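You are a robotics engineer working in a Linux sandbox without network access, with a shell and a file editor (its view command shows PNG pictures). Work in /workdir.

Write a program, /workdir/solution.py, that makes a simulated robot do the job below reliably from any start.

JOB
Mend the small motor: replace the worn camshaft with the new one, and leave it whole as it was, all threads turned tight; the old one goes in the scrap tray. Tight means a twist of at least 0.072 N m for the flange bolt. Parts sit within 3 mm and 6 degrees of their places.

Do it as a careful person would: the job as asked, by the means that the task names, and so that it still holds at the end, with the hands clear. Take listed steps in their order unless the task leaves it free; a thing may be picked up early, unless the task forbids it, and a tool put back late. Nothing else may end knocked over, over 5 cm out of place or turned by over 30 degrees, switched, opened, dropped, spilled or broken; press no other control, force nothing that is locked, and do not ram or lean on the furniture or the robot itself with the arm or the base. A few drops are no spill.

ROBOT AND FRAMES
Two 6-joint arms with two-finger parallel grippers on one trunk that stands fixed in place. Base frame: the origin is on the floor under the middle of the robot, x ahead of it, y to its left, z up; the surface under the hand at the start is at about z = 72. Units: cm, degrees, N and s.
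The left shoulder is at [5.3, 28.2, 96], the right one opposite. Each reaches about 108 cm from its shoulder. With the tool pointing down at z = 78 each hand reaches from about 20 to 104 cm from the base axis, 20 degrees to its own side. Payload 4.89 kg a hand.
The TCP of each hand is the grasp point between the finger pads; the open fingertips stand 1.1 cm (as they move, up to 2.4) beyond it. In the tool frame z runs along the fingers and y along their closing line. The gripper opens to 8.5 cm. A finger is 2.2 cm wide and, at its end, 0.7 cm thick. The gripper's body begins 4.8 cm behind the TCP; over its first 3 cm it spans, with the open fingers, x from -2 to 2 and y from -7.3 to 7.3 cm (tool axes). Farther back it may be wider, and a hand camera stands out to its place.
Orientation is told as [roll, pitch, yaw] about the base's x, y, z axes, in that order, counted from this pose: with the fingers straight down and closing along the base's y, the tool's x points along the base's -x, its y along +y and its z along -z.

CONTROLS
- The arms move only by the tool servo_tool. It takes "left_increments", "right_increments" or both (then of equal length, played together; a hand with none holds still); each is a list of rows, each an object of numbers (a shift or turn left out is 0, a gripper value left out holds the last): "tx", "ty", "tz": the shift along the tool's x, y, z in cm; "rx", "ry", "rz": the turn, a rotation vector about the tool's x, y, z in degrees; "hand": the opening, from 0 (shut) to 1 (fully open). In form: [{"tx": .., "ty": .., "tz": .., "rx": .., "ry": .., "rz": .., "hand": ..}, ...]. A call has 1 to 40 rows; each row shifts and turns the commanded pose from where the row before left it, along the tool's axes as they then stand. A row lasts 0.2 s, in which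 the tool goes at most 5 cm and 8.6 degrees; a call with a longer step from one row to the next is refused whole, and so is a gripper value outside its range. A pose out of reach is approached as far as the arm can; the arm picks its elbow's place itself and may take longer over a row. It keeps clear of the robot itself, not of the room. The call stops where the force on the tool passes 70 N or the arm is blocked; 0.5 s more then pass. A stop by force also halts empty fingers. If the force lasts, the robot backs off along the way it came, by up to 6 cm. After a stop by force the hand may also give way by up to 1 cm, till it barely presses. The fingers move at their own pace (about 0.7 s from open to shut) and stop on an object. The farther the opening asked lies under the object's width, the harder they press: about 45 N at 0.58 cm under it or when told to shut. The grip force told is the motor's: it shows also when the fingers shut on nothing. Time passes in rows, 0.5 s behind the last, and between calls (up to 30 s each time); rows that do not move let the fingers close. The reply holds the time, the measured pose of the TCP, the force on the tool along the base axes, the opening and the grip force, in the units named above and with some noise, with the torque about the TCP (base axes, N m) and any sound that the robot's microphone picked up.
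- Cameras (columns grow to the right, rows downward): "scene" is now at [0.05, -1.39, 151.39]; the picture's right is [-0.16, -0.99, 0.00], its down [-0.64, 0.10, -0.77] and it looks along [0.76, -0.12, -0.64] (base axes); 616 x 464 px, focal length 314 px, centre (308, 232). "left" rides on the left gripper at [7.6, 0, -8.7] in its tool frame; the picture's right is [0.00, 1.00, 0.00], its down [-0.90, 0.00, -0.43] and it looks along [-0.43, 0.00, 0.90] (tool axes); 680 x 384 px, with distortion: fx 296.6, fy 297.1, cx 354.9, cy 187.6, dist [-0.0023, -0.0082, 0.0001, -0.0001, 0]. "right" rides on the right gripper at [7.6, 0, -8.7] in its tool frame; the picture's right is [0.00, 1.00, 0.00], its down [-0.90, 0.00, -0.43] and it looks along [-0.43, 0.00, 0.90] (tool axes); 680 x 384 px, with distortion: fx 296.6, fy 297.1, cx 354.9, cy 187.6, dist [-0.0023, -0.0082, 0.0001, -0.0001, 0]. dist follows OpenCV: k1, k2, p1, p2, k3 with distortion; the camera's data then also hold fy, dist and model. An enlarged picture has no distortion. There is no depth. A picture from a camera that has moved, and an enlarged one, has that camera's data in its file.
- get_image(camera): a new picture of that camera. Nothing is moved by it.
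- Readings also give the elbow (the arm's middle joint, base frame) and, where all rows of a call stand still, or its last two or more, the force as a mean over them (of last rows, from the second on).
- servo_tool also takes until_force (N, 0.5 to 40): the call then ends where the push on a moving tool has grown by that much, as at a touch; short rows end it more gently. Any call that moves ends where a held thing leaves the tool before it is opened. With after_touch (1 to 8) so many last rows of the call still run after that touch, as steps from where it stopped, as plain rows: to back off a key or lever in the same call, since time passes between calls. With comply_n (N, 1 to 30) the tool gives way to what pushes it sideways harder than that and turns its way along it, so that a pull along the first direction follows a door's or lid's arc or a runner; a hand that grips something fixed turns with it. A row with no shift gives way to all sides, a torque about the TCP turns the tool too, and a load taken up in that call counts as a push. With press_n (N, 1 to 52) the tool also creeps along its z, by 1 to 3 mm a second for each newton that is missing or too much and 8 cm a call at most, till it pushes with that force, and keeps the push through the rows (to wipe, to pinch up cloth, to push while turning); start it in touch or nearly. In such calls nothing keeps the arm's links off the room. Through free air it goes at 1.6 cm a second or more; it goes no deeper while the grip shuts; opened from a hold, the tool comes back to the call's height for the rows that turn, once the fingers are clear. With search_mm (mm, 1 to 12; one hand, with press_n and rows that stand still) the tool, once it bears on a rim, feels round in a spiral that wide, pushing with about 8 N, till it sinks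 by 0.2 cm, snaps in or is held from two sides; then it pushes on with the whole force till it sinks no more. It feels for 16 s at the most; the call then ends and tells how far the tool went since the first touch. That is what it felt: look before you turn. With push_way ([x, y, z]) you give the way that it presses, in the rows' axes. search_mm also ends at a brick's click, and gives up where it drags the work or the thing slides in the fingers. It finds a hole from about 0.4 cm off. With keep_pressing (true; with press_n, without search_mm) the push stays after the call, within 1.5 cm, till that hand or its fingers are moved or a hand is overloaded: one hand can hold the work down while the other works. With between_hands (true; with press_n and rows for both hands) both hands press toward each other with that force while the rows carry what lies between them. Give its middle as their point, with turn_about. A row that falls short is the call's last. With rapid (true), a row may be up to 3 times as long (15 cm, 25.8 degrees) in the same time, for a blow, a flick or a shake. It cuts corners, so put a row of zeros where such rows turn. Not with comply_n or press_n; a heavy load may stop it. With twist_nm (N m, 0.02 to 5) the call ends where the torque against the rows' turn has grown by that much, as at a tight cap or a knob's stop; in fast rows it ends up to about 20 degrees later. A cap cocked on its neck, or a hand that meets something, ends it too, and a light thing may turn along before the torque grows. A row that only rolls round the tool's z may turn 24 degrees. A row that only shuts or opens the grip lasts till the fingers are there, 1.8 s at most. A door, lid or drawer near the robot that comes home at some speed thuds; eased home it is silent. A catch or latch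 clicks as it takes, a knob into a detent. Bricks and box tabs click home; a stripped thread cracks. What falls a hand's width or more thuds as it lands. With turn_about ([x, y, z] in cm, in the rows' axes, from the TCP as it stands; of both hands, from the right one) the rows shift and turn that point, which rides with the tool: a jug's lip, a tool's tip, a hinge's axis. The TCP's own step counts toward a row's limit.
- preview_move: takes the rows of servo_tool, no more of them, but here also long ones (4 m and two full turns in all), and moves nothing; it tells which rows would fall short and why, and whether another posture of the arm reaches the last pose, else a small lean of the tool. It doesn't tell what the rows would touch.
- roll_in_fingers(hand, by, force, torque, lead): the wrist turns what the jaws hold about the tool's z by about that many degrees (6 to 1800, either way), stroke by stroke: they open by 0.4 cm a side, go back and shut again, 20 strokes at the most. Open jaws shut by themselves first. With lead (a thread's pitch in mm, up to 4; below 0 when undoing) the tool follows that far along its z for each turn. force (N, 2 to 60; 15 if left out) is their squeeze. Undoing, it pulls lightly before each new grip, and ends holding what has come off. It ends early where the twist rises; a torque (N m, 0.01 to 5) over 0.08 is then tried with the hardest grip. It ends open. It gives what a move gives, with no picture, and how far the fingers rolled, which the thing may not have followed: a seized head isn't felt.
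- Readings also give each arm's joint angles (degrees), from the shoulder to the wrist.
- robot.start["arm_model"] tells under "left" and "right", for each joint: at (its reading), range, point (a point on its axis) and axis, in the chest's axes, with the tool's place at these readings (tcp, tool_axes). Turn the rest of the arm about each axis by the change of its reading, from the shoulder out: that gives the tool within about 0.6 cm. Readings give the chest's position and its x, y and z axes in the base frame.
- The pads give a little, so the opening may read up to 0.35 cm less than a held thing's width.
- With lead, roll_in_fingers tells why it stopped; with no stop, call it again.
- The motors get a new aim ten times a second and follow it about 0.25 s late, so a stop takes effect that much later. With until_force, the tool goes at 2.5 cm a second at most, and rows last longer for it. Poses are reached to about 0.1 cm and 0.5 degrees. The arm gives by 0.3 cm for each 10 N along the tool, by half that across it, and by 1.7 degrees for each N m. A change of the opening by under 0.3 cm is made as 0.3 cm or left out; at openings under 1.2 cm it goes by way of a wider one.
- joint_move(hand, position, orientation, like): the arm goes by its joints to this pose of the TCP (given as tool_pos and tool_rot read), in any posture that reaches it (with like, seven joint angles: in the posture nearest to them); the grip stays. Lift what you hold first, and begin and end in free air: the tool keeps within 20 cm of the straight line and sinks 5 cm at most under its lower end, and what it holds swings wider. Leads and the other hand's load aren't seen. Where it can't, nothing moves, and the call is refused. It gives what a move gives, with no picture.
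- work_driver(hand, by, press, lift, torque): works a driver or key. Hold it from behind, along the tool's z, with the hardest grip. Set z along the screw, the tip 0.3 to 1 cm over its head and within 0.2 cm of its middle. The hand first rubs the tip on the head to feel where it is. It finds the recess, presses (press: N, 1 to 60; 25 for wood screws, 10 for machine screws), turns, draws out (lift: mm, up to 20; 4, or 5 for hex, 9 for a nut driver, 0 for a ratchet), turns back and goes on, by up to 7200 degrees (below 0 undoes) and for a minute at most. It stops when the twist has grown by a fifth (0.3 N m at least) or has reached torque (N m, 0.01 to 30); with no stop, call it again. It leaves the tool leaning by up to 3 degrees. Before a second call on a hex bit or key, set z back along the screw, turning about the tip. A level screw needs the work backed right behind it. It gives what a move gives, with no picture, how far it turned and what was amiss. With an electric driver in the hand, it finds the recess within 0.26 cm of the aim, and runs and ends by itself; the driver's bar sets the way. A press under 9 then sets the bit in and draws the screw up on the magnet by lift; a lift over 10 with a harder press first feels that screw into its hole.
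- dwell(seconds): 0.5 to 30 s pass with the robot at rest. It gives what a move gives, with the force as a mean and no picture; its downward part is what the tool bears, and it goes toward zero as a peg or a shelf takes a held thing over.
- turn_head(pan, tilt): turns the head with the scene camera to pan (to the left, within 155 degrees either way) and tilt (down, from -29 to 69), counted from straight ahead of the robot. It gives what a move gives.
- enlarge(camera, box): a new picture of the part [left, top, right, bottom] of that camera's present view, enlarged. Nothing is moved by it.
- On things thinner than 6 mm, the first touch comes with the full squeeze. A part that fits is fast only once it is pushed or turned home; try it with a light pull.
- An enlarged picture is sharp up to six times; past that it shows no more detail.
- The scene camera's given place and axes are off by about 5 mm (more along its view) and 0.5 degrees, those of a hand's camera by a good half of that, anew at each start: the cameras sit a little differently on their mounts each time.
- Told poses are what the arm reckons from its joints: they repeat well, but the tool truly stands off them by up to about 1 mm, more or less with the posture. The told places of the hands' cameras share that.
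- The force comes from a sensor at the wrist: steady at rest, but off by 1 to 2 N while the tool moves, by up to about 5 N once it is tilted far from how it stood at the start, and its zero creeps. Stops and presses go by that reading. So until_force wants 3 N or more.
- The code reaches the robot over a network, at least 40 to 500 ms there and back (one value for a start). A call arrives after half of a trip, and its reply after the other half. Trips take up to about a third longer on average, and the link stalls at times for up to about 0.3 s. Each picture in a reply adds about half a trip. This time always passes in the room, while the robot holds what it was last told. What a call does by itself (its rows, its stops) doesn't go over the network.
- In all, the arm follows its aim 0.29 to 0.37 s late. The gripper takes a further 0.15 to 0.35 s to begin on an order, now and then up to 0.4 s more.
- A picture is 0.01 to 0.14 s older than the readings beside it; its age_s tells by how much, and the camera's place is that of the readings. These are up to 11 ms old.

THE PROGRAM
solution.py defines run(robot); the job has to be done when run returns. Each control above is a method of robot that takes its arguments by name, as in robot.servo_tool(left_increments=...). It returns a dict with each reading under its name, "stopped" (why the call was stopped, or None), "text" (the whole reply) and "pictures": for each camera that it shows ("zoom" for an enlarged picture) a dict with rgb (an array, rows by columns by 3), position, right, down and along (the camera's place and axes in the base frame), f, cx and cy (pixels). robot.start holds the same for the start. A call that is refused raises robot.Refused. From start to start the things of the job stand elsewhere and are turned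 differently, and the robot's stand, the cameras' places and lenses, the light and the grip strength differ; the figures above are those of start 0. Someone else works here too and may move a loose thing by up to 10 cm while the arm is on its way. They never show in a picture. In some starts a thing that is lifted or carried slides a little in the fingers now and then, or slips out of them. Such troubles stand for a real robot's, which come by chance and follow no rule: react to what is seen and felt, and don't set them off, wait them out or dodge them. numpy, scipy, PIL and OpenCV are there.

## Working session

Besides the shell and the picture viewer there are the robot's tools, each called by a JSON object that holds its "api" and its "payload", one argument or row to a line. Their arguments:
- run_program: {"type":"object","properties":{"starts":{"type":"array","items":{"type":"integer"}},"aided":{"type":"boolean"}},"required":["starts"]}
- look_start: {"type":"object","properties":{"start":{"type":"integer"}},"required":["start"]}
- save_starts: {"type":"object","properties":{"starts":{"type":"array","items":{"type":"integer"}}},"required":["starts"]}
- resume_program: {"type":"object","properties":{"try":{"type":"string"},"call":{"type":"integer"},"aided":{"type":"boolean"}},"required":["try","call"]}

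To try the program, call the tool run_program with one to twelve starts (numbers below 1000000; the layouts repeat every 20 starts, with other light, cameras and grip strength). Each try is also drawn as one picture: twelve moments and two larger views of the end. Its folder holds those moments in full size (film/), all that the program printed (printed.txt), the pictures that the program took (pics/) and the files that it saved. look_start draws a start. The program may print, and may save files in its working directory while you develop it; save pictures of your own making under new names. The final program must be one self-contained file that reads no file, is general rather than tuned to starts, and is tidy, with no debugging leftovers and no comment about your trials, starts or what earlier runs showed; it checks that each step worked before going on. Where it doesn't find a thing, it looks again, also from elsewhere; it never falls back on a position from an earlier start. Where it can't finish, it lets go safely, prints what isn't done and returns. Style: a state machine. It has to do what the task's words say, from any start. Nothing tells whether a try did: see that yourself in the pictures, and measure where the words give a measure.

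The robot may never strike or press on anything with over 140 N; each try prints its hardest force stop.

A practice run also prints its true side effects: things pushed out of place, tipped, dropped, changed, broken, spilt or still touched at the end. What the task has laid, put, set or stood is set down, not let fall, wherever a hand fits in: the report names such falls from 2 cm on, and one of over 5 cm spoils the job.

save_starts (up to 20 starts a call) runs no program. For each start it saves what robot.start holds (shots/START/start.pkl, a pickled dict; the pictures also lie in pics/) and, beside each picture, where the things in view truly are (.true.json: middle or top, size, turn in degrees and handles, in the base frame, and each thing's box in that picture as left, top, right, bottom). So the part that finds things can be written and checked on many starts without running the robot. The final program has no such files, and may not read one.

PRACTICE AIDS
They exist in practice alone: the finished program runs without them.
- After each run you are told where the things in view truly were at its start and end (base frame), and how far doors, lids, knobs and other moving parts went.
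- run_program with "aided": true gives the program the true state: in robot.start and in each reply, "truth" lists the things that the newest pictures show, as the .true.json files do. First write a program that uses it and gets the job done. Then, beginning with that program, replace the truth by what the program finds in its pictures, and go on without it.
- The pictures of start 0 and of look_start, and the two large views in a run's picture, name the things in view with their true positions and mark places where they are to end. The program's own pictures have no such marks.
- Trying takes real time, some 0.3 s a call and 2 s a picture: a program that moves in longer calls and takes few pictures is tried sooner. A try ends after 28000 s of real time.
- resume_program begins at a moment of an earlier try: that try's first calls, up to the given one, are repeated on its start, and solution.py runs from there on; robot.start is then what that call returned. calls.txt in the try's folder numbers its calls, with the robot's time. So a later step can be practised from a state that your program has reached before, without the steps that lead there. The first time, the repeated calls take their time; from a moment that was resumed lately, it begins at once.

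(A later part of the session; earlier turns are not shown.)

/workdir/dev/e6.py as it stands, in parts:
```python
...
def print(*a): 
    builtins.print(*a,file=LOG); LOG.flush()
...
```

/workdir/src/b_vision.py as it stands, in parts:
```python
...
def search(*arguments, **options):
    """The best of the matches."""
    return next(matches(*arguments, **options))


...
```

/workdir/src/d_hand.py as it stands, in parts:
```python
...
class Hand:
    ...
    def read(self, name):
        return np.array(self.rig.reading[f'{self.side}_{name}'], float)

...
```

```bash
cd /workdir && cat > dev/rec.py <<'E'
import sys,re
run,s,pat=sys.argv[1:4]; n=int(sys.argv[4]) if len(sys.argv)>4 else 30; skip=int(sys.argv[5]) if len(sys.argv)>5 else 0
L=open(f'/workdir/runs/{run}_start{s}/log.txt').read().split('\n'); i=next(k for k,l in enumerate(L) if pat in l)
out=[]; low=[]
for k in range(i,len(L)):
    l=L[k]
    if 'LOCATE open case' in l or 'find_tray' in l or '] == ' in l: continue
    if re.match(r'\[\d+\]    [lr] ',l) and not ('stopped' in l or 'heard' in l or (k+1<len(L) and 'PRINT' in L[k+1])): continue
    m=re.search(r'LOCATE.*score ([-\d.]+)',l)
    if m and float(m[1])<(.4 if 'collar' in l or 'cover' in l else .22): low.append(m[1]); continue
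    if low: out.append('   low '+' '.join(low)); low=[]
    l=re.sub(r" d \[[^\]]*\]| T [-\d.]+|Trying to [a-z ]*: |\(\w+ hand\)| [\d.]+s$|_inject<new \d+ |'until_force': |shaft",'',l)
    l=re.sub(r'(\d\.\d)\d',r'\1',l.split('score')[0])+''.join(l.partition('score')[1:])
    out.append(re.sub(' +',' ',l)[:150])
print('---',s); print('\n'.join(out[skip:skip+n]))
E
python3 dev/rec.py 015 43 INJECT 22;python3 dev/rec.py 015 53 INJECT 20 8; python3 dev/rec.py 015 44 INJECT 22; python3 dev/rec.py 015 55 "ARM remove_collar" 12
```

```text
--- 43
[564] INJECT
[566] r [63.0 -0.0 93.0] [50.8 -0.1 0.2] F [0 0 0.4] gap 4.4 heard: thud, thud
[566] PRINT the collar slipped out of the fingers.
   low 0.27 0.31 0.11 0.23 0.29 0.28 0.19 0.15 0.21 0.21 0.22 0.31 0.26 0.21 0.33 0.12 0.10 0.11
[809] LOCATE collar [64.7 -17.7 72.6 -0.0 0 0] score 0.92 err[0.03 0.03 0.01 0] tilt 180
[820] LOCATE collar [64.7 -17.7 72.4 -0.0 0 0] score 0.92 err[0.07 0.03 -0.14 0] tilt 180
[835] SEARCH take [64.8 -17.8 72.4 -0.0 0 0] score 0.92 
[838] r [64.9 -17.7 72.3] [0.1 -0.2 -14.8] F [-0.6 0.5 0.7] gap 3.6 {3} stopped in row 5 : force
[841] r [64.9 -17.7 72.8] [0.1 -0.1 -14.7] F [-7.5 -0.3 11.4] gap 0.0 
[841] PRINT the fingers have missed the collar.
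[871] LOCATE collar [64.8 -17.6 72.5 -0.0 0 0] score 0.89 err[0.02 0.1 -0.1 0] tilt 180
[885] SEARCH take [64.8 -17.6 72.5 -0.0 0 0] score 0.92 
[888] r [64.9 -17.5 72.4] [0.3 -0.1 -15] F [-0.2 0.1 0.7] gap 3.6 {3} stopped in row 4 : force
[890] r [64.9 -17.5 72.8] [-0.3 0.3 -14.9] F [-7.7 2.1 9] gap 0.0 
[890] PRINT the fingers have missed the collar.
[920] LOCATE collar [64.8 -17.7 72.5 -0.0 0 0] score 0.91 err[0.02 0 -0.08 0] tilt 180
[935] SEARCH take [64.8 -17.7 72.5 -0.0 0 0] score 0.93 
[938] r [64.9 -17.6 72.4] [-0.1 0.1 -15.1] F [-0.8 0.6 0.5] gap 3.6 {3} stopped in row 4 : force
[941] r [64.9 -17.6 72.8] [-0 0 -14.8] F [-7.2 -0.8 8.8] gap 0.0 
[941] PRINT the fingers have missed the collar.
[952] r [54.9 -37.9 104.0] [0 -0.1 0.3] F [0.2 0.4 0.4] gap 1.0 
[952] PRINT Not done: take off the thrust collar; lay the worn cam in the scrap tray; fit the new cam; put the thrust collar back; put the cover back;
--- 53
[756] LOCATE collar [59.5 5.0 72.6 -0.1 0 0] score 0.93 err[0.06 0.04 0.01 0] tilt 0
[771] SEARCH take [59.4 5.0 72.6 -0.1 0 0] score 0.88 
[773] r [59.5 5.0 73.2] [29.6 7.8 -13.4] F [-0.3 -0.5 0.9] gap 3.6 {5} stopped in row 3 : force
[773] PRINT something is in the way of the right hand.
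[805] LOCATE collar [59.5 5.0 72.6 -0.1 0 0] score 0.92 err[0.08 0.02 0.03 0] tilt 0
[822] SEARCH take [59.4 5.0 72.6 -0.1 0 0] score 0.89 
[824] r [59.6 5.1 73.0] [-0 -0.1 -15.1] F [0 -0.3 -0.2] gap 3.5 {5} stopped in row 3 : force
[824] PRINT something is in the way of the right hand.
[835] r [54.8 -37.9 104.0] [-0 0.3 0.1] F [0.3 0.1 0] gap 3.5 
[835] PRINT Not done: take off the thrust collar; lay the worn cam in the scrap tray; fit the new cam; put the thrust collar back; put the cover back;
[835] END

--- 44
[585] INJECT
[588] r [63.7 -0.4 93.1] [50.3 0.2 -0.2] F [1 -1.5 -0.7] gap 4.4 heard: thud
[588] PRINT the collar slipped out of the fingers.
[618] LOCATE collar [62.2 3.2 72.5 0.0 0 0] score 0.94 err[0.04 -0 -0.08 0] tilt 0
[629] LOCATE collar [62.2 3.1 72.6 0.0 0 0] score 0.95 err[0.02 -0.01 0.04 0] tilt 0
[646] SEARCH take [62.1 3.1 72.6 0.0 0 0] score 0.94 
[649] r [62.2 3.1 72.5] [0.2 -0.1 -0.5] F [0 -1.2 0.2] gap 3.6 {3} stopped in row 2 : force
[652] r [62.1 3.2 72.6] [-0.3 -0.2 0.5] F [0.5 -1.3 -0.1] gap 0.0 
[652] PRINT the fingers have missed the collar.
[680] LOCATE collar [62.2 3.1 72.6 0.0 0 0] score 0.95 err[0.03 0.06 0.03 0] tilt 0
[697] SEARCH take [62.1 3.1 72.6 0.0 0 0] score 0.94 
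[700] r [62.2 3.2 72.5] [0.3 0 -0.3] F [-0.7 -1.5 0.5] gap 3.6 {3} stopped in row 3 : force
[703] r [62.2 3.2 72.5] [-0.2 0 0.1] F [0.4 -1.6 -0.9] gap 0.0 
[703] PRINT the fingers have missed the collar.
[731] LOCATE collar [62.2 3.2 72.6 0.0 0 0] score 0.94 err[-0.07 0.01 0.03 0] tilt 0
[744] SEARCH take [62.2 3.1 72.6 0.0 0 0] score 0.89 
[748] r [62.4 3.6 72.4] [60.2 26.2 -15.2] F [-1.1 -0.5 0.7] gap 3.6 {3} stopped in row 7 : force
[768] r [55.8 -1.3 72.5] [30.1 15.2 -25.7] F [0.7 -0.7 0.7] gap 2.3 {3.5} stopped in row 16 : force
[772] ARM scrap_worn 34.0
[792] LOCATE worn cam [74.0 1.2 84.5 76.4 0 0] score 0.51 err[-0.02 0.04 0.07 0.48] tilt 0
[806] SEARCH take [74.1 1.1 84.5 76.4 0 0] score 0.44 
[819] INJECT
--- 55
[868] ARM remove_collar 15.3
[900] LOCATE collar [74.0 -3.8 85.2 75.6 0 0] score 0.54 err[-0.01 -0.03 -0.08 0] tilt 0
[908] SEARCH take [74.1 -3.8 85.2 75.6 0 0] score 0.62 
[921] INJECT
[923] r [65.1 -5.1 93] [54.7 -0.2 -0.2] F [1.1 -0.2 0] gap 4.4 heard: thud, thud
[923] PRINT the collar slipped out of the fingers.
   low 0.33 0.32 0.18 0.17 0.29 0.35 0.25 0.10 0.09 0.22 0.15 0.14 0.34 0.32 0.14 0.09 0.19 0.13 0.20 0.19
[1246] LOCATE collar [70.4 -22.5 83.3 -0.2 0 0] score 0.40 
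[1246] PRINT the collar is not to be found.
   low 0.35 0.25 0.14 0.17 0.16 0.24 0.31 0.18 0.34 0.23 0.32 0.21 0.34 0.25 0.10 0.11 0.13 0.14 0.14 0.27 0.20
[1569] PRINT the collar is not to be found.
   low 0.31 0.33 0.18 0.16 0.24 0.16 0.23 0.16 0.17 0.21 0.12 0.34 0.34 0.34 0.24 0.14 0.14 0.18 0.28 0.20 0.19
```

```bash
cd /workdir && for s in 40 41 42 47; do python3 dev/rec.py 015 $s "ARM scrap_worn" 24 3| grep -v -E "Not done|END"; done
```

```text
--- 40
[875] INJECT
[878] r [80.8 -6.0 94.9] [54.8 -0.2 0.1] F [-0.2 0.1 0.5] gap 3.3 
[878] PRINT the worn cam slipped out of the fingers.
   low 0.13
[921] LOCATE worn cam [81.4 0.6 84.2 92.1 -17.8 21.7] score 0.47 err[-0.1 -0.04 0.12 -4.86] tilt 27
[941] LOCATE worn cam [81.5 0.6 84.2 95.2 -17.9 20.1] score 0.42 err[0.02 -0.04 0.04 -1.77] tilt 27
[951] SEARCH take [81.5 0.5 84.2 95.2 -17.9 20.1] score 0.38 
[955] r [79.8 0.2 88.4] [12.2 -10.6 6.2] F [-0.3 0.3 2.3] gap 2.6 {5} right hand out of reach, approached as far as the arm can: row 18 (row 18: joint
[955] PRINT something is in the way of the right hand.
[974] LOCATE worn cam [81.5 0.6 84.2 94.6 -17.9 20.3] score 0.45 err[-0.01 -0.06 0.09 -2.34] tilt 27
[984] SEARCH take [81.5 0.6 84.2 94.6 -17.9 20.3] score 0.40 
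[999] r [80.4 0.3 87.0] [85.7 3.6 13.3] F [0.2 0.3 0.9] gap 2.6 {3} stopped in row 21 : force
[1001] r [80.3 0.3 87.0] [86.2 3.5 13.4] F [0.2 0.9 0.1] gap 0.0 
[1001] PRINT the fingers have missed the worn cam.
[1021] LOCATE worn cam [80.8 0.2 83.6 92.2 -26.5 14.3] score 0.40 err[0.05 -0.02 0 -3.77] tilt 30
[1035] LOCATE worn cam [80.8 0.2 83.5 92.5 -25.7 13.3] score 0.32 err[0.08 -0.01 -0.09 -3.5] tilt 30
[1046] SEARCH take [80.8 0.2 83.5 92.5 -25.7 13.3] score 0.29 
[1058] r [80.3 0.7 86.8] [86.5 -3.4 9.5] F [-0.2 0.6 0.5] gap 2.5 {3} stopped in row 7 : force
[1060] r [80.3 0.7 86.8] [87 -3.5 9.5] F [0.1 0.3 0.4] gap 0.0 
[1060] PRINT the fingers have missed the worn cam.
[1070] r [54.7 -37.8 103.9] [-0.4 0.3 -0.1] F [-0.5 0.1 0.2] gap 1.0 

--- 41
[916] INJECT
[919] r [72.9 -9.7 94.8] [26.2 0.2 -0] F [-0.1 -0.2 0.2] gap 3.3 heard: thud
[919] PRINT the worn cam slipped out of the fingers.
[949] LOCATE worn cam [70.2 -11.8 77.6 61.1 38.7 -36.8] score 0.39 err[-0.08 -0 -0.04 -7.86] tilt 53
[970] LOCATE worn cam [70.2 -11.9 77.7 60.6 38.6 -35.9] score 0.41 err[-0.1 -0.01 -0.03 -8.32] tilt 53
[987] SEARCH take [70.2 -11.9 77.7 60.6 38.6 -35.9] score 0.36 
[991] r [69.2 -12.7 78.8] [-20.4 48.8 -15.6] F [1.1 0.6 3.2] gap 2.6 {3} stopped in row 4 : force
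[994] r [69.3 -12.4 78.8] [-19.6 49.7 -15.9] F [5.5 -2 1.1] gap 2.4 
[994] PRINT the fingers have missed the worn cam.
   low 0.20 0.09 0.10 0.19 0.05
[1119] LOCATE worn cam [70.2 -10.9 76.4 88.1 29.5 -53.0] score 0.25 err[0.2 -0.01 -0.38 -10.88] tilt 63
   low 0.17
[1168] LOCATE worn cam [69.4 -11.6 78.0 79.6 8.2 -38.6] score 0.23 err[-0.78 -1.1 0.76 -19.35] tilt 63
[1189] LOCATE worn cam [70.1 -11.0 76.6 89.1 29.1 -53.2] score 0.24 err[0.16 -0.07 -0.21 -9.9] tilt 63
[1209] LOCATE worn cam [75.8 -0.8 77.9 -109.6 62.7 30.5] score 0.24 err[4.02 10.77 1.32 151.38] tilt 63
[1244] LOCATE worn cam [70.2 -11.2 77.0 89.5 28 -55.2] score 0.23 err[0.22 -0.38 0.27 -9.48] tilt 63
   low 0.04 0.18 0.04 0.05 0.06
[1391] LOCATE worn cam [69.1 6.0 76.0 74.7 -4.3 -2.9] score 0.23 err[-1.95 16.22 -1.55 -24.3] tilt 63
   low 0.04
[1434] LOCATE worn cam [69.0 6.2 77.1 -94.3 0 0] score 0.25 err[-2.12 16.51 -0.48 166.68] tilt 63
   low 0.20
[1492] LOCATE worn cam [70.1 -10.9 76.6 89.0 28.4 -52.3] score 0.25 err[0.13 -0.06 -0.19 -9.94] tilt 63
   low 0.19 0.20 0.20 0.20 0.11
[1608] PRINT the worn cam is not to be found.
--- 42
[996] INJECT
[998] r [76.3 -7.5 94.8] [49.4 -0.1 -0] F [0.4 1 -0.5] gap 3.3 
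[998] PRINT the worn cam slipped out of the fingers.
[1029] LOCATE worn cam [74.9 1.4 76.9 165.6 6.1 -20.7] score 0.23 err[14.83 0.04 0.92 -128.4] tilt 63
[1049] LOCATE worn cam [68.2 3.6 87.4 134.9 0.6 78.9] score 0.23 err[6.09 2.03 12.54 -159.1] tilt 63
[1072] LOCATE worn cam [74.9 1.9 76.6 -99.1 11.1 -19.1] score 0.27 err[14.72 0.59 0.59 -33.11] tilt 63
[1094] LOCATE worn cam [74.4 1.2 76.4 -272.8 0.0 -9.5] score 0.26 err[14.01 -0.34 0.32 153.2] tilt 63
[1108] LOCATE worn cam [74.5 1.1 76.7 -279.1 -0.5 -10.6] score 0.27 err[14.08 -0.49 0.59 146.86] tilt 63
[1121] r [73.7 1.2 82.4] [21 -0.4 -10.5] F [0.5 -0.9 1.2] gap 2.5 {8} stopped in row 24 : force
[1121] PRINT something is in the way of the right hand.
   low 0.09 0.20 0.13 0.04 0.06 0.17
[1290] LOCATE worn cam [72.6 -17.1 77 20.9 0 0] score 0.22 
   low 0.20
[1354] LOCATE worn cam [70.4 -17.3 80.3 10.2 0 0] score 0.58 
[1382] LOCATE worn cam [70.4 -17.4 80.2 9.9 0 0] score 0.61 
   low 0.16 0.09
[1464] LOCATE worn cam [74.8 1.2 76.7 164.0 -0.9 -19.0] score 0.24 err[14.63 -0.4 0.67 -129.98] tilt 63
[1487] LOCATE worn cam [75.0 1.4 76.1 107.7 1.6 -20.0] score 0.28 err[14.87 -0.13 0.14 173.76] tilt 63
   low 0.18 0.03
[1562] LOCATE worn cam [67.5 -20.7 80.2 22.0 6.4 85.1] score 0.28 
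[1586] LOCATE worn cam [66.1 -22.1 81.5 -61.5 1.0 78.0] score 0.31 
[1606] LOCATE worn cam [66.4 -22.6 80.4 -126.3 2.2 81.8] score 0.24 
[1624] LOCATE worn cam [65.6 -22.6 83.7 -116.5 -3.0 85.2] score 0.27 
   low 0.19
--- 47
[678] INJECT
[680] r [76.3 -7.5 94.8] [48.7 0.2 -0.4] F [-0.5 -0.2 -0.4] gap 3.3 heard: thud
[680] PRINT the worn cam slipped out of the fingers.
[712] LOCATE worn cam [74.1 1.0 76.3 89.8 -4.8 -1.4] score 0.26 err[14.57 19.04 0.24 18.8] tilt 63
[733] LOCATE worn cam [74.7 1.4 76.5 -86.5 4.3 -14.9] score 0.25 err[15.55 19.64 0.47 -157.5] tilt 63
[749] LOCATE worn cam [74.2 1.3 76.9 251.7 0 0] score 0.25 err[14.64 19.42 0.77 -179.24] tilt 63
[774] LOCATE worn cam [74.4 1.1 76.2 78.2 -0.5 -8.4] score 0.24 err[15.09 19.25 0.12 7.24] tilt 63
   low 0.15
[825] LOCATE worn cam [60.8 -18.5 75.3 70.6 20.7 60.0] score 0.38 err[-0.05 -0.02 0.06 -0.34] tilt 63
[846] LOCATE worn cam [60.8 -18.5 75.6 111.0 23.1 69.3] score 0.28 err[-0.14 -0.02 0.57 40.06] tilt 63
[862] LOCATE worn cam [60.8 -18.5 75.6 118.3 23.6 70.9] score 0.29 err[-0.16 -0.01 0.64 47.39] tilt 63
[878] r [64.7 -20.6 78.6] [43.6 44.7 55.1] F [-0.4 -2.7 5.9] gap 2.6 {8} stopped in row 31 : force
[878] PRINT something is in the way of the right hand.
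[899] LOCATE worn cam [60.8 -18.5 75.6 118.0 23.4 70.4] score 0.30 err[-0.16 -0.01 0.65 47.08] tilt 63
[917] SEARCH take [60.5 -18.4 75.6 118.0 23.4 70.4] score 0.23 
[943] r [57.6 -23.8 80.0] [0 -0.1 60.1] F [-0.2 -2.5 3.2] gap 1.3 {3.5} stopped in row 16 : force
   low 0.14 0.17
[1007] LOCATE worn cam [62.0 -24.1 74.4 43.3 6.4 72.1] score 0.33 err[0.39 0.01 -0.62 141.39] tilt 63
[1029] LOCATE worn cam [61.5 -24 75.3 -107.8 1.6 63.9] score 0.43 err[-0.01 0.03 0.04 -9.86] tilt 63
[1044] LOCATE worn cam [61.6 -23.9 75.8 49.0 3.1 74.6] score 0.28 err[-0.05 0.1 0.8 147.05] tilt 63
[1060] LOCATE worn cam [61.8 -24.0 75.7 56.8 1.0 74.6] score 0.29 err[0.18 0 0.73 154.8] tilt 63
[1078] SEARCH take [61.9 -24.2 75.7 56.8 1.0 74.6] score 0.05 
[1078] PRINT the worn cam is no longer where it was.
[1100] LOCATE worn cam [61.5 -23.9 75.5 49.2 4.3 72.1] score 0.29 err[-0.15 0.13 0.52 147.2] tilt 63
```

```bash
cd /workdir && for s in 44 45 46 52 59; do python3 dev/rec.py 015 $s "ARM fit_new" 20 5| grep -v -E "Not done|END|SEARCH fit_new"; done
```

```text
--- 44
[1087] INJECT
[1091] r [73.4 -1.9 94.9] [64.4 -0.2 -0.1] F [1 -2.2 -0.7] gap 3.3 
[1091] PRINT the new cam slipped out of the fingers.
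   low 0.15 0.09
[1169] LOCATE new cam [76.9 -11.5 76.8 9.6 63.0 -9.0] score 0.39 err[-0.02 0.03 0.05 10.6] tilt 63
[1191] LOCATE new cam [76.9 -11.5 76.8 8.4 63.1 -9.0] score 0.39 err[-0.03 0.03 0.08 9.48] tilt 63
[1207] SEARCH take [77.0 -11.4 76.8 8.4 63.1 -9.0] score 0.51 
[1232] r [58.6 -14.0 79.8] [29.5 -19.6 34.5] F [0.8 -2.9 -0.4] gap 1.4 {3.5} stopped in row 17 : force
   low 0.13
[1276] LOCATE new cam [62 -11.3 75.6 -64.8 -37.1 50.6] score 0.29 err[-0.1 0.03 0.39 -4.87] tilt 63
[1302] LOCATE new cam [61.8 -11.3 75.8 -60.1 -38 51.4] score 0.37 err[-0.28 0.03 0.6 -0.14] tilt 63
[1318] SEARCH take [62.0 -11.6 75.8 -60.1 -38 51.4] score 0.15 
[1318] PRINT the new cam is no longer where it was.
[1357] LOCATE new cam [62.1 -11.4 75.4 -70.7 -38.2 52.2] score 0.41 err[-0.01 -0.04 0.16 -10.71] tilt 63
[1373] SEARCH take [62.1 -11.3 75.4 -70.7 -38.2 52.2] score 0.42 
[1391] r [58.5 -13.6 94.9] [-3.7 0.9 58.8] F [1.3 -2.7 0.9] gap 0.0 heard: thud | stopped in row 19 : the held thing left the tool
[1391] PRINT the new cam slipped out of the fingers.
--- 45
[1051] r [72.7 -5.3 95] [52.5 0 0] F [0.5 -0.3 0.3] gap 3.3 heard: thud
[1051] PRINT the new cam slipped out of the fingers.
   low 0.12 0.11 0.15 0.15 0.13 0.21 0.07 0.13 0.15 0.15 0.12 0.10 0.10 0.12 0.13 0.15 0.17 0.07 0.18
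[1614] LOCATE new cam [65.3 -21.8 85.4 104.6 4.4 76.8] score 0.28 err[-13.06 -8.09 8.17 109.6] tilt 128
[1639] LOCATE new cam [64.8 -20.4 85.3 88.1 0.2 80.2] score 0.23 err[-13.54 -6.75 8.14 93.18] tilt 128
[1657] LOCATE new cam [66.2 -23.1 85.1 17.4 0.3 78.2] score 0.26 err[-12.19 -9.42 7.91 22.46] tilt 128
[1683] LOCATE new cam [65.1 -20.7 84.9 91.9 2.3 80.4] score 0.33 err[-13.21 -6.98 7.77 96.96] tilt 128
[1703] LOCATE new cam [64.9 -20.2 85.1 -35.1 0.0 73.0] score 0.35 err[-13.4 -6.5 7.84 -30.16] tilt 128
[1722] LOCATE new cam [64.6 -19.8 85.1 124.1 -1.6 76.2] score 0.27 err[-13.69 -6.19 7.92 129.12] tilt 128
   low 0.08
[1742] PRINT the new cam is not to be found.
   low 0.11
[1820] LOCATE new cam [68.0 5.8 84.9 74.5 -0.7 67.5] score 0.25 err[-10.29 19.5 7.44 79.56] tilt 128
   low 0.13 0.13 0.14 0.10 0.20 0.12 0.12 0.14 0.12 0.13 0.10 0.14 0.12 0.15 0.19
[2258] LOCATE new cam [67.5 5.2 86.0 35.4 0.0 65.4] score 0.27 err[-10.75 18.98 8.54 40.4] tilt 128
[2281] LOCATE new cam [68.3 6.0 85.2 -101.3 6.4 75.9] score 0.22 err[-10.01 19.89 7.94 -96.33] tilt 128
   low 0.19
[2336] LOCATE new cam [65.8 -22.3 84.2 5.6 0.0 78.8] score 0.33 err[-12.54 -8.66 7.04 10.62] tilt 128
--- 46
[1136] r [72.1 -8.9 94.9] [40.1 0.1 -0.1] F [-0.5 -0.1 -0.1] gap 3.3 heard: thud
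[1136] PRINT the new cam slipped out of the fingers.
[1176] LOCATE new cam [73.1 -6.8 76.9 22.7 -57.7 23.4] score 0.35 err[-0.01 -0.12 0.12 20.78] tilt 63
[1197] LOCATE new cam [73.2 -6.5 76.5 23.9 -72.7 28.0] score 0.30 err[0.12 0.01 0.15 21.99] tilt 63
[1212] LOCATE new cam [73.1 -6.8 77.0 -123.1 -74.5 31.2] score 0.26 err[-0.07 -0.23 0.66 -125.16] tilt 63
[1226] LOCATE new cam [73.1 -6.7 77.1 -109.7 -72.4 30.3] score 0.28 err[-0.08 -0.17 0.7 -111.75] tilt 63
[1242] SEARCH take [72.8 -7 77.1 -109.7 -72.4 30.3] score 0.05 
[1242] PRINT the new cam is no longer where it was.
[1273] LOCATE new cam [73.1 -6.8 76.6 -117.7 -73.7 30.6] score 0.28 err[-0.04 -0.21 0.31 -119.76] tilt 63
[1290] SEARCH take [72.9 -7.0 76.6 -117.7 -73.7 30.6] score 0.08 
[1290] PRINT the new cam is no longer where it was.
[1322] LOCATE new cam [73.1 -6.8 76.7 15.0 -72.4 29.2] score 0.28 err[-0.02 -0.2 0.32 13.05] tilt 63
[1336] SEARCH take [73.1 -6.8 76.7 15.0 -72.4 29.2] score 0.07 
[1336] PRINT the new cam is no longer where it was.
[1346] r [54.9 -38.0 103.9] [-0.1 0.3 -0.3] F [-0.7 0.8 -0.7] gap 2.5 
--- 52
[850] r [72.7 -5.3 94.9] [52.5 -0.2 0] F [-0.3 -0.3 0] gap 3.3 
[850] PRINT the new cam slipped out of the fingers.
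   low 0.21 0.12 0.13
[952] LOCATE new cam [83.5 -15.4 74.7 -134.8 -77 -0.7] score 0.38 err[7.75 -2.04 -2.51 -155.87] tilt 128
[972] LOCATE new cam [82.2 -15.4 74.2 -67.6 -78.7 -1.1] score 0.32 err[6.51 -2.03 -2.99 -88.64] tilt 128
[987] LOCATE new cam [80.9 -15.4 73.4 -111.3 -78.0 -10.7] score 0.23 err[5.39 -2.08 -3.8 -132.31] tilt 128
   low 0.08
[1038] LOCATE new cam [74.7 1.3 76.9 136.5 1.8 -16.8] score 0.24 err[-0.62 16.28 -1.45 115.56] tilt 128
   low 0.15 0.08 0.10
[1136] LOCATE new cam [84.1 -13.0 85.4 60.9 75.5 2.0] score 0.24 err[8.32 3.29 8.17 39.98] tilt 128
   low 0.21
[1190] LOCATE new cam [74.1 1.3 76.3 56.6 0 0] score 0.22 err[-1.67 16.25 -2.09 35.6] tilt 128
   low 0.13
[1246] LOCATE new cam [74.3 1.0 76.5 64.3 -2.1 -5.5] score 0.26 err[-1.35 15.88 -1.89 43.3] tilt 128
[1266] LOCATE new cam [74.6 0.8 76.5 118.1 -10.7 -5.9] score 0.22 err[-1.02 15.42 -1.82 97.1] tilt 128
   low 0.19 0.13 0.21
[1356] LOCATE new cam [65.0 -16.1 82.3 8.5 -0.9 74.3] score 0.27 err[-12.21 -1.25 5.04 -12.43] tilt 128
[1380] LOCATE new cam [65.7 -14.9 80.9 13.3 -8.6 70.7] score 0.24 err[-11.54 -0.26 3.58 -7.66] tilt 128
[1398] LOCATE new cam [66.6 -15.2 79.2 133.2 -7.7 74.9] score 0.26 err[-10.63 -0.45 1.93 112.23] tilt 128
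--- 59
[964] r [69.0 -4.3 94.8] [74.3 -0.2 -0.3] F [-0.1 -0.1 0.2] gap 3.3 heard: thud
[964] PRINT the new cam slipped out of the fingers.
   low 0.12
[1026] LOCATE new cam [68.1 -4.3 83.5 60.8 -31.8 -0.4] score 0.46 err[0.04 0.04 0.06 1.84] tilt 32
[1048] LOCATE new cam [68.1 -4.4 83.5 66.3 -32.3 -0.9] score 0.42 err[0.07 -0.03 0.08 7.37] tilt 32
[1059] SEARCH take [68.1 -4.4 83.5 66.3 -32.3 -0.9] score 0.40 
[1068] r [68.2 -3.5 84.5] [68.4 -13.8 -8.3] F [2 -0.2 0.6] gap 1.4 {15} stopped in row 6 : force
[1071] r [68.2 -3.5 84.5] [68.3 -13.8 -8.4] F [0.3 -0.2 1.1] gap 2.5 
[1071] PRINT the new cam does not come up.
[1106] LOCATE new cam [68.1 -4.3 83.5 65.7 -31.7 -0.4] score 0.41 err[0.05 0.01 0.03 6.74] tilt 32
[1119] SEARCH take [68.1 -4.4 83.5 65.7 -31.7 -0.4] score 0.42 
[1128] r [68.3 -3.4 84.8] [68.1 -13.4 -8.5] F [0.5 -0.6 4.3] gap 1.4 {15} stopped in row 6 : force
[1131] r [68.3 -3.4 84.8] [68.1 -13.5 -8.6] F [-0.4 0.1 1.1] gap 2.5 
[1131] PRINT the new cam does not come up.
[1166] LOCATE new cam [68.0 -4.3 83.5 58.5 -32.4 0.4] score 0.44 err[-0.02 -0.07 0.07 1.52] tilt 32
[1178] SEARCH take [68.0 -4.4 83.5 58.5 -32.4 0.4] score 0.37 
[1202] r [52.4 -18.8 79.6] [-0.2 0.1 -19.6] F [-0.3 0.1 0.7] gap 1.4 {3.5} stopped in row 15 : force
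```

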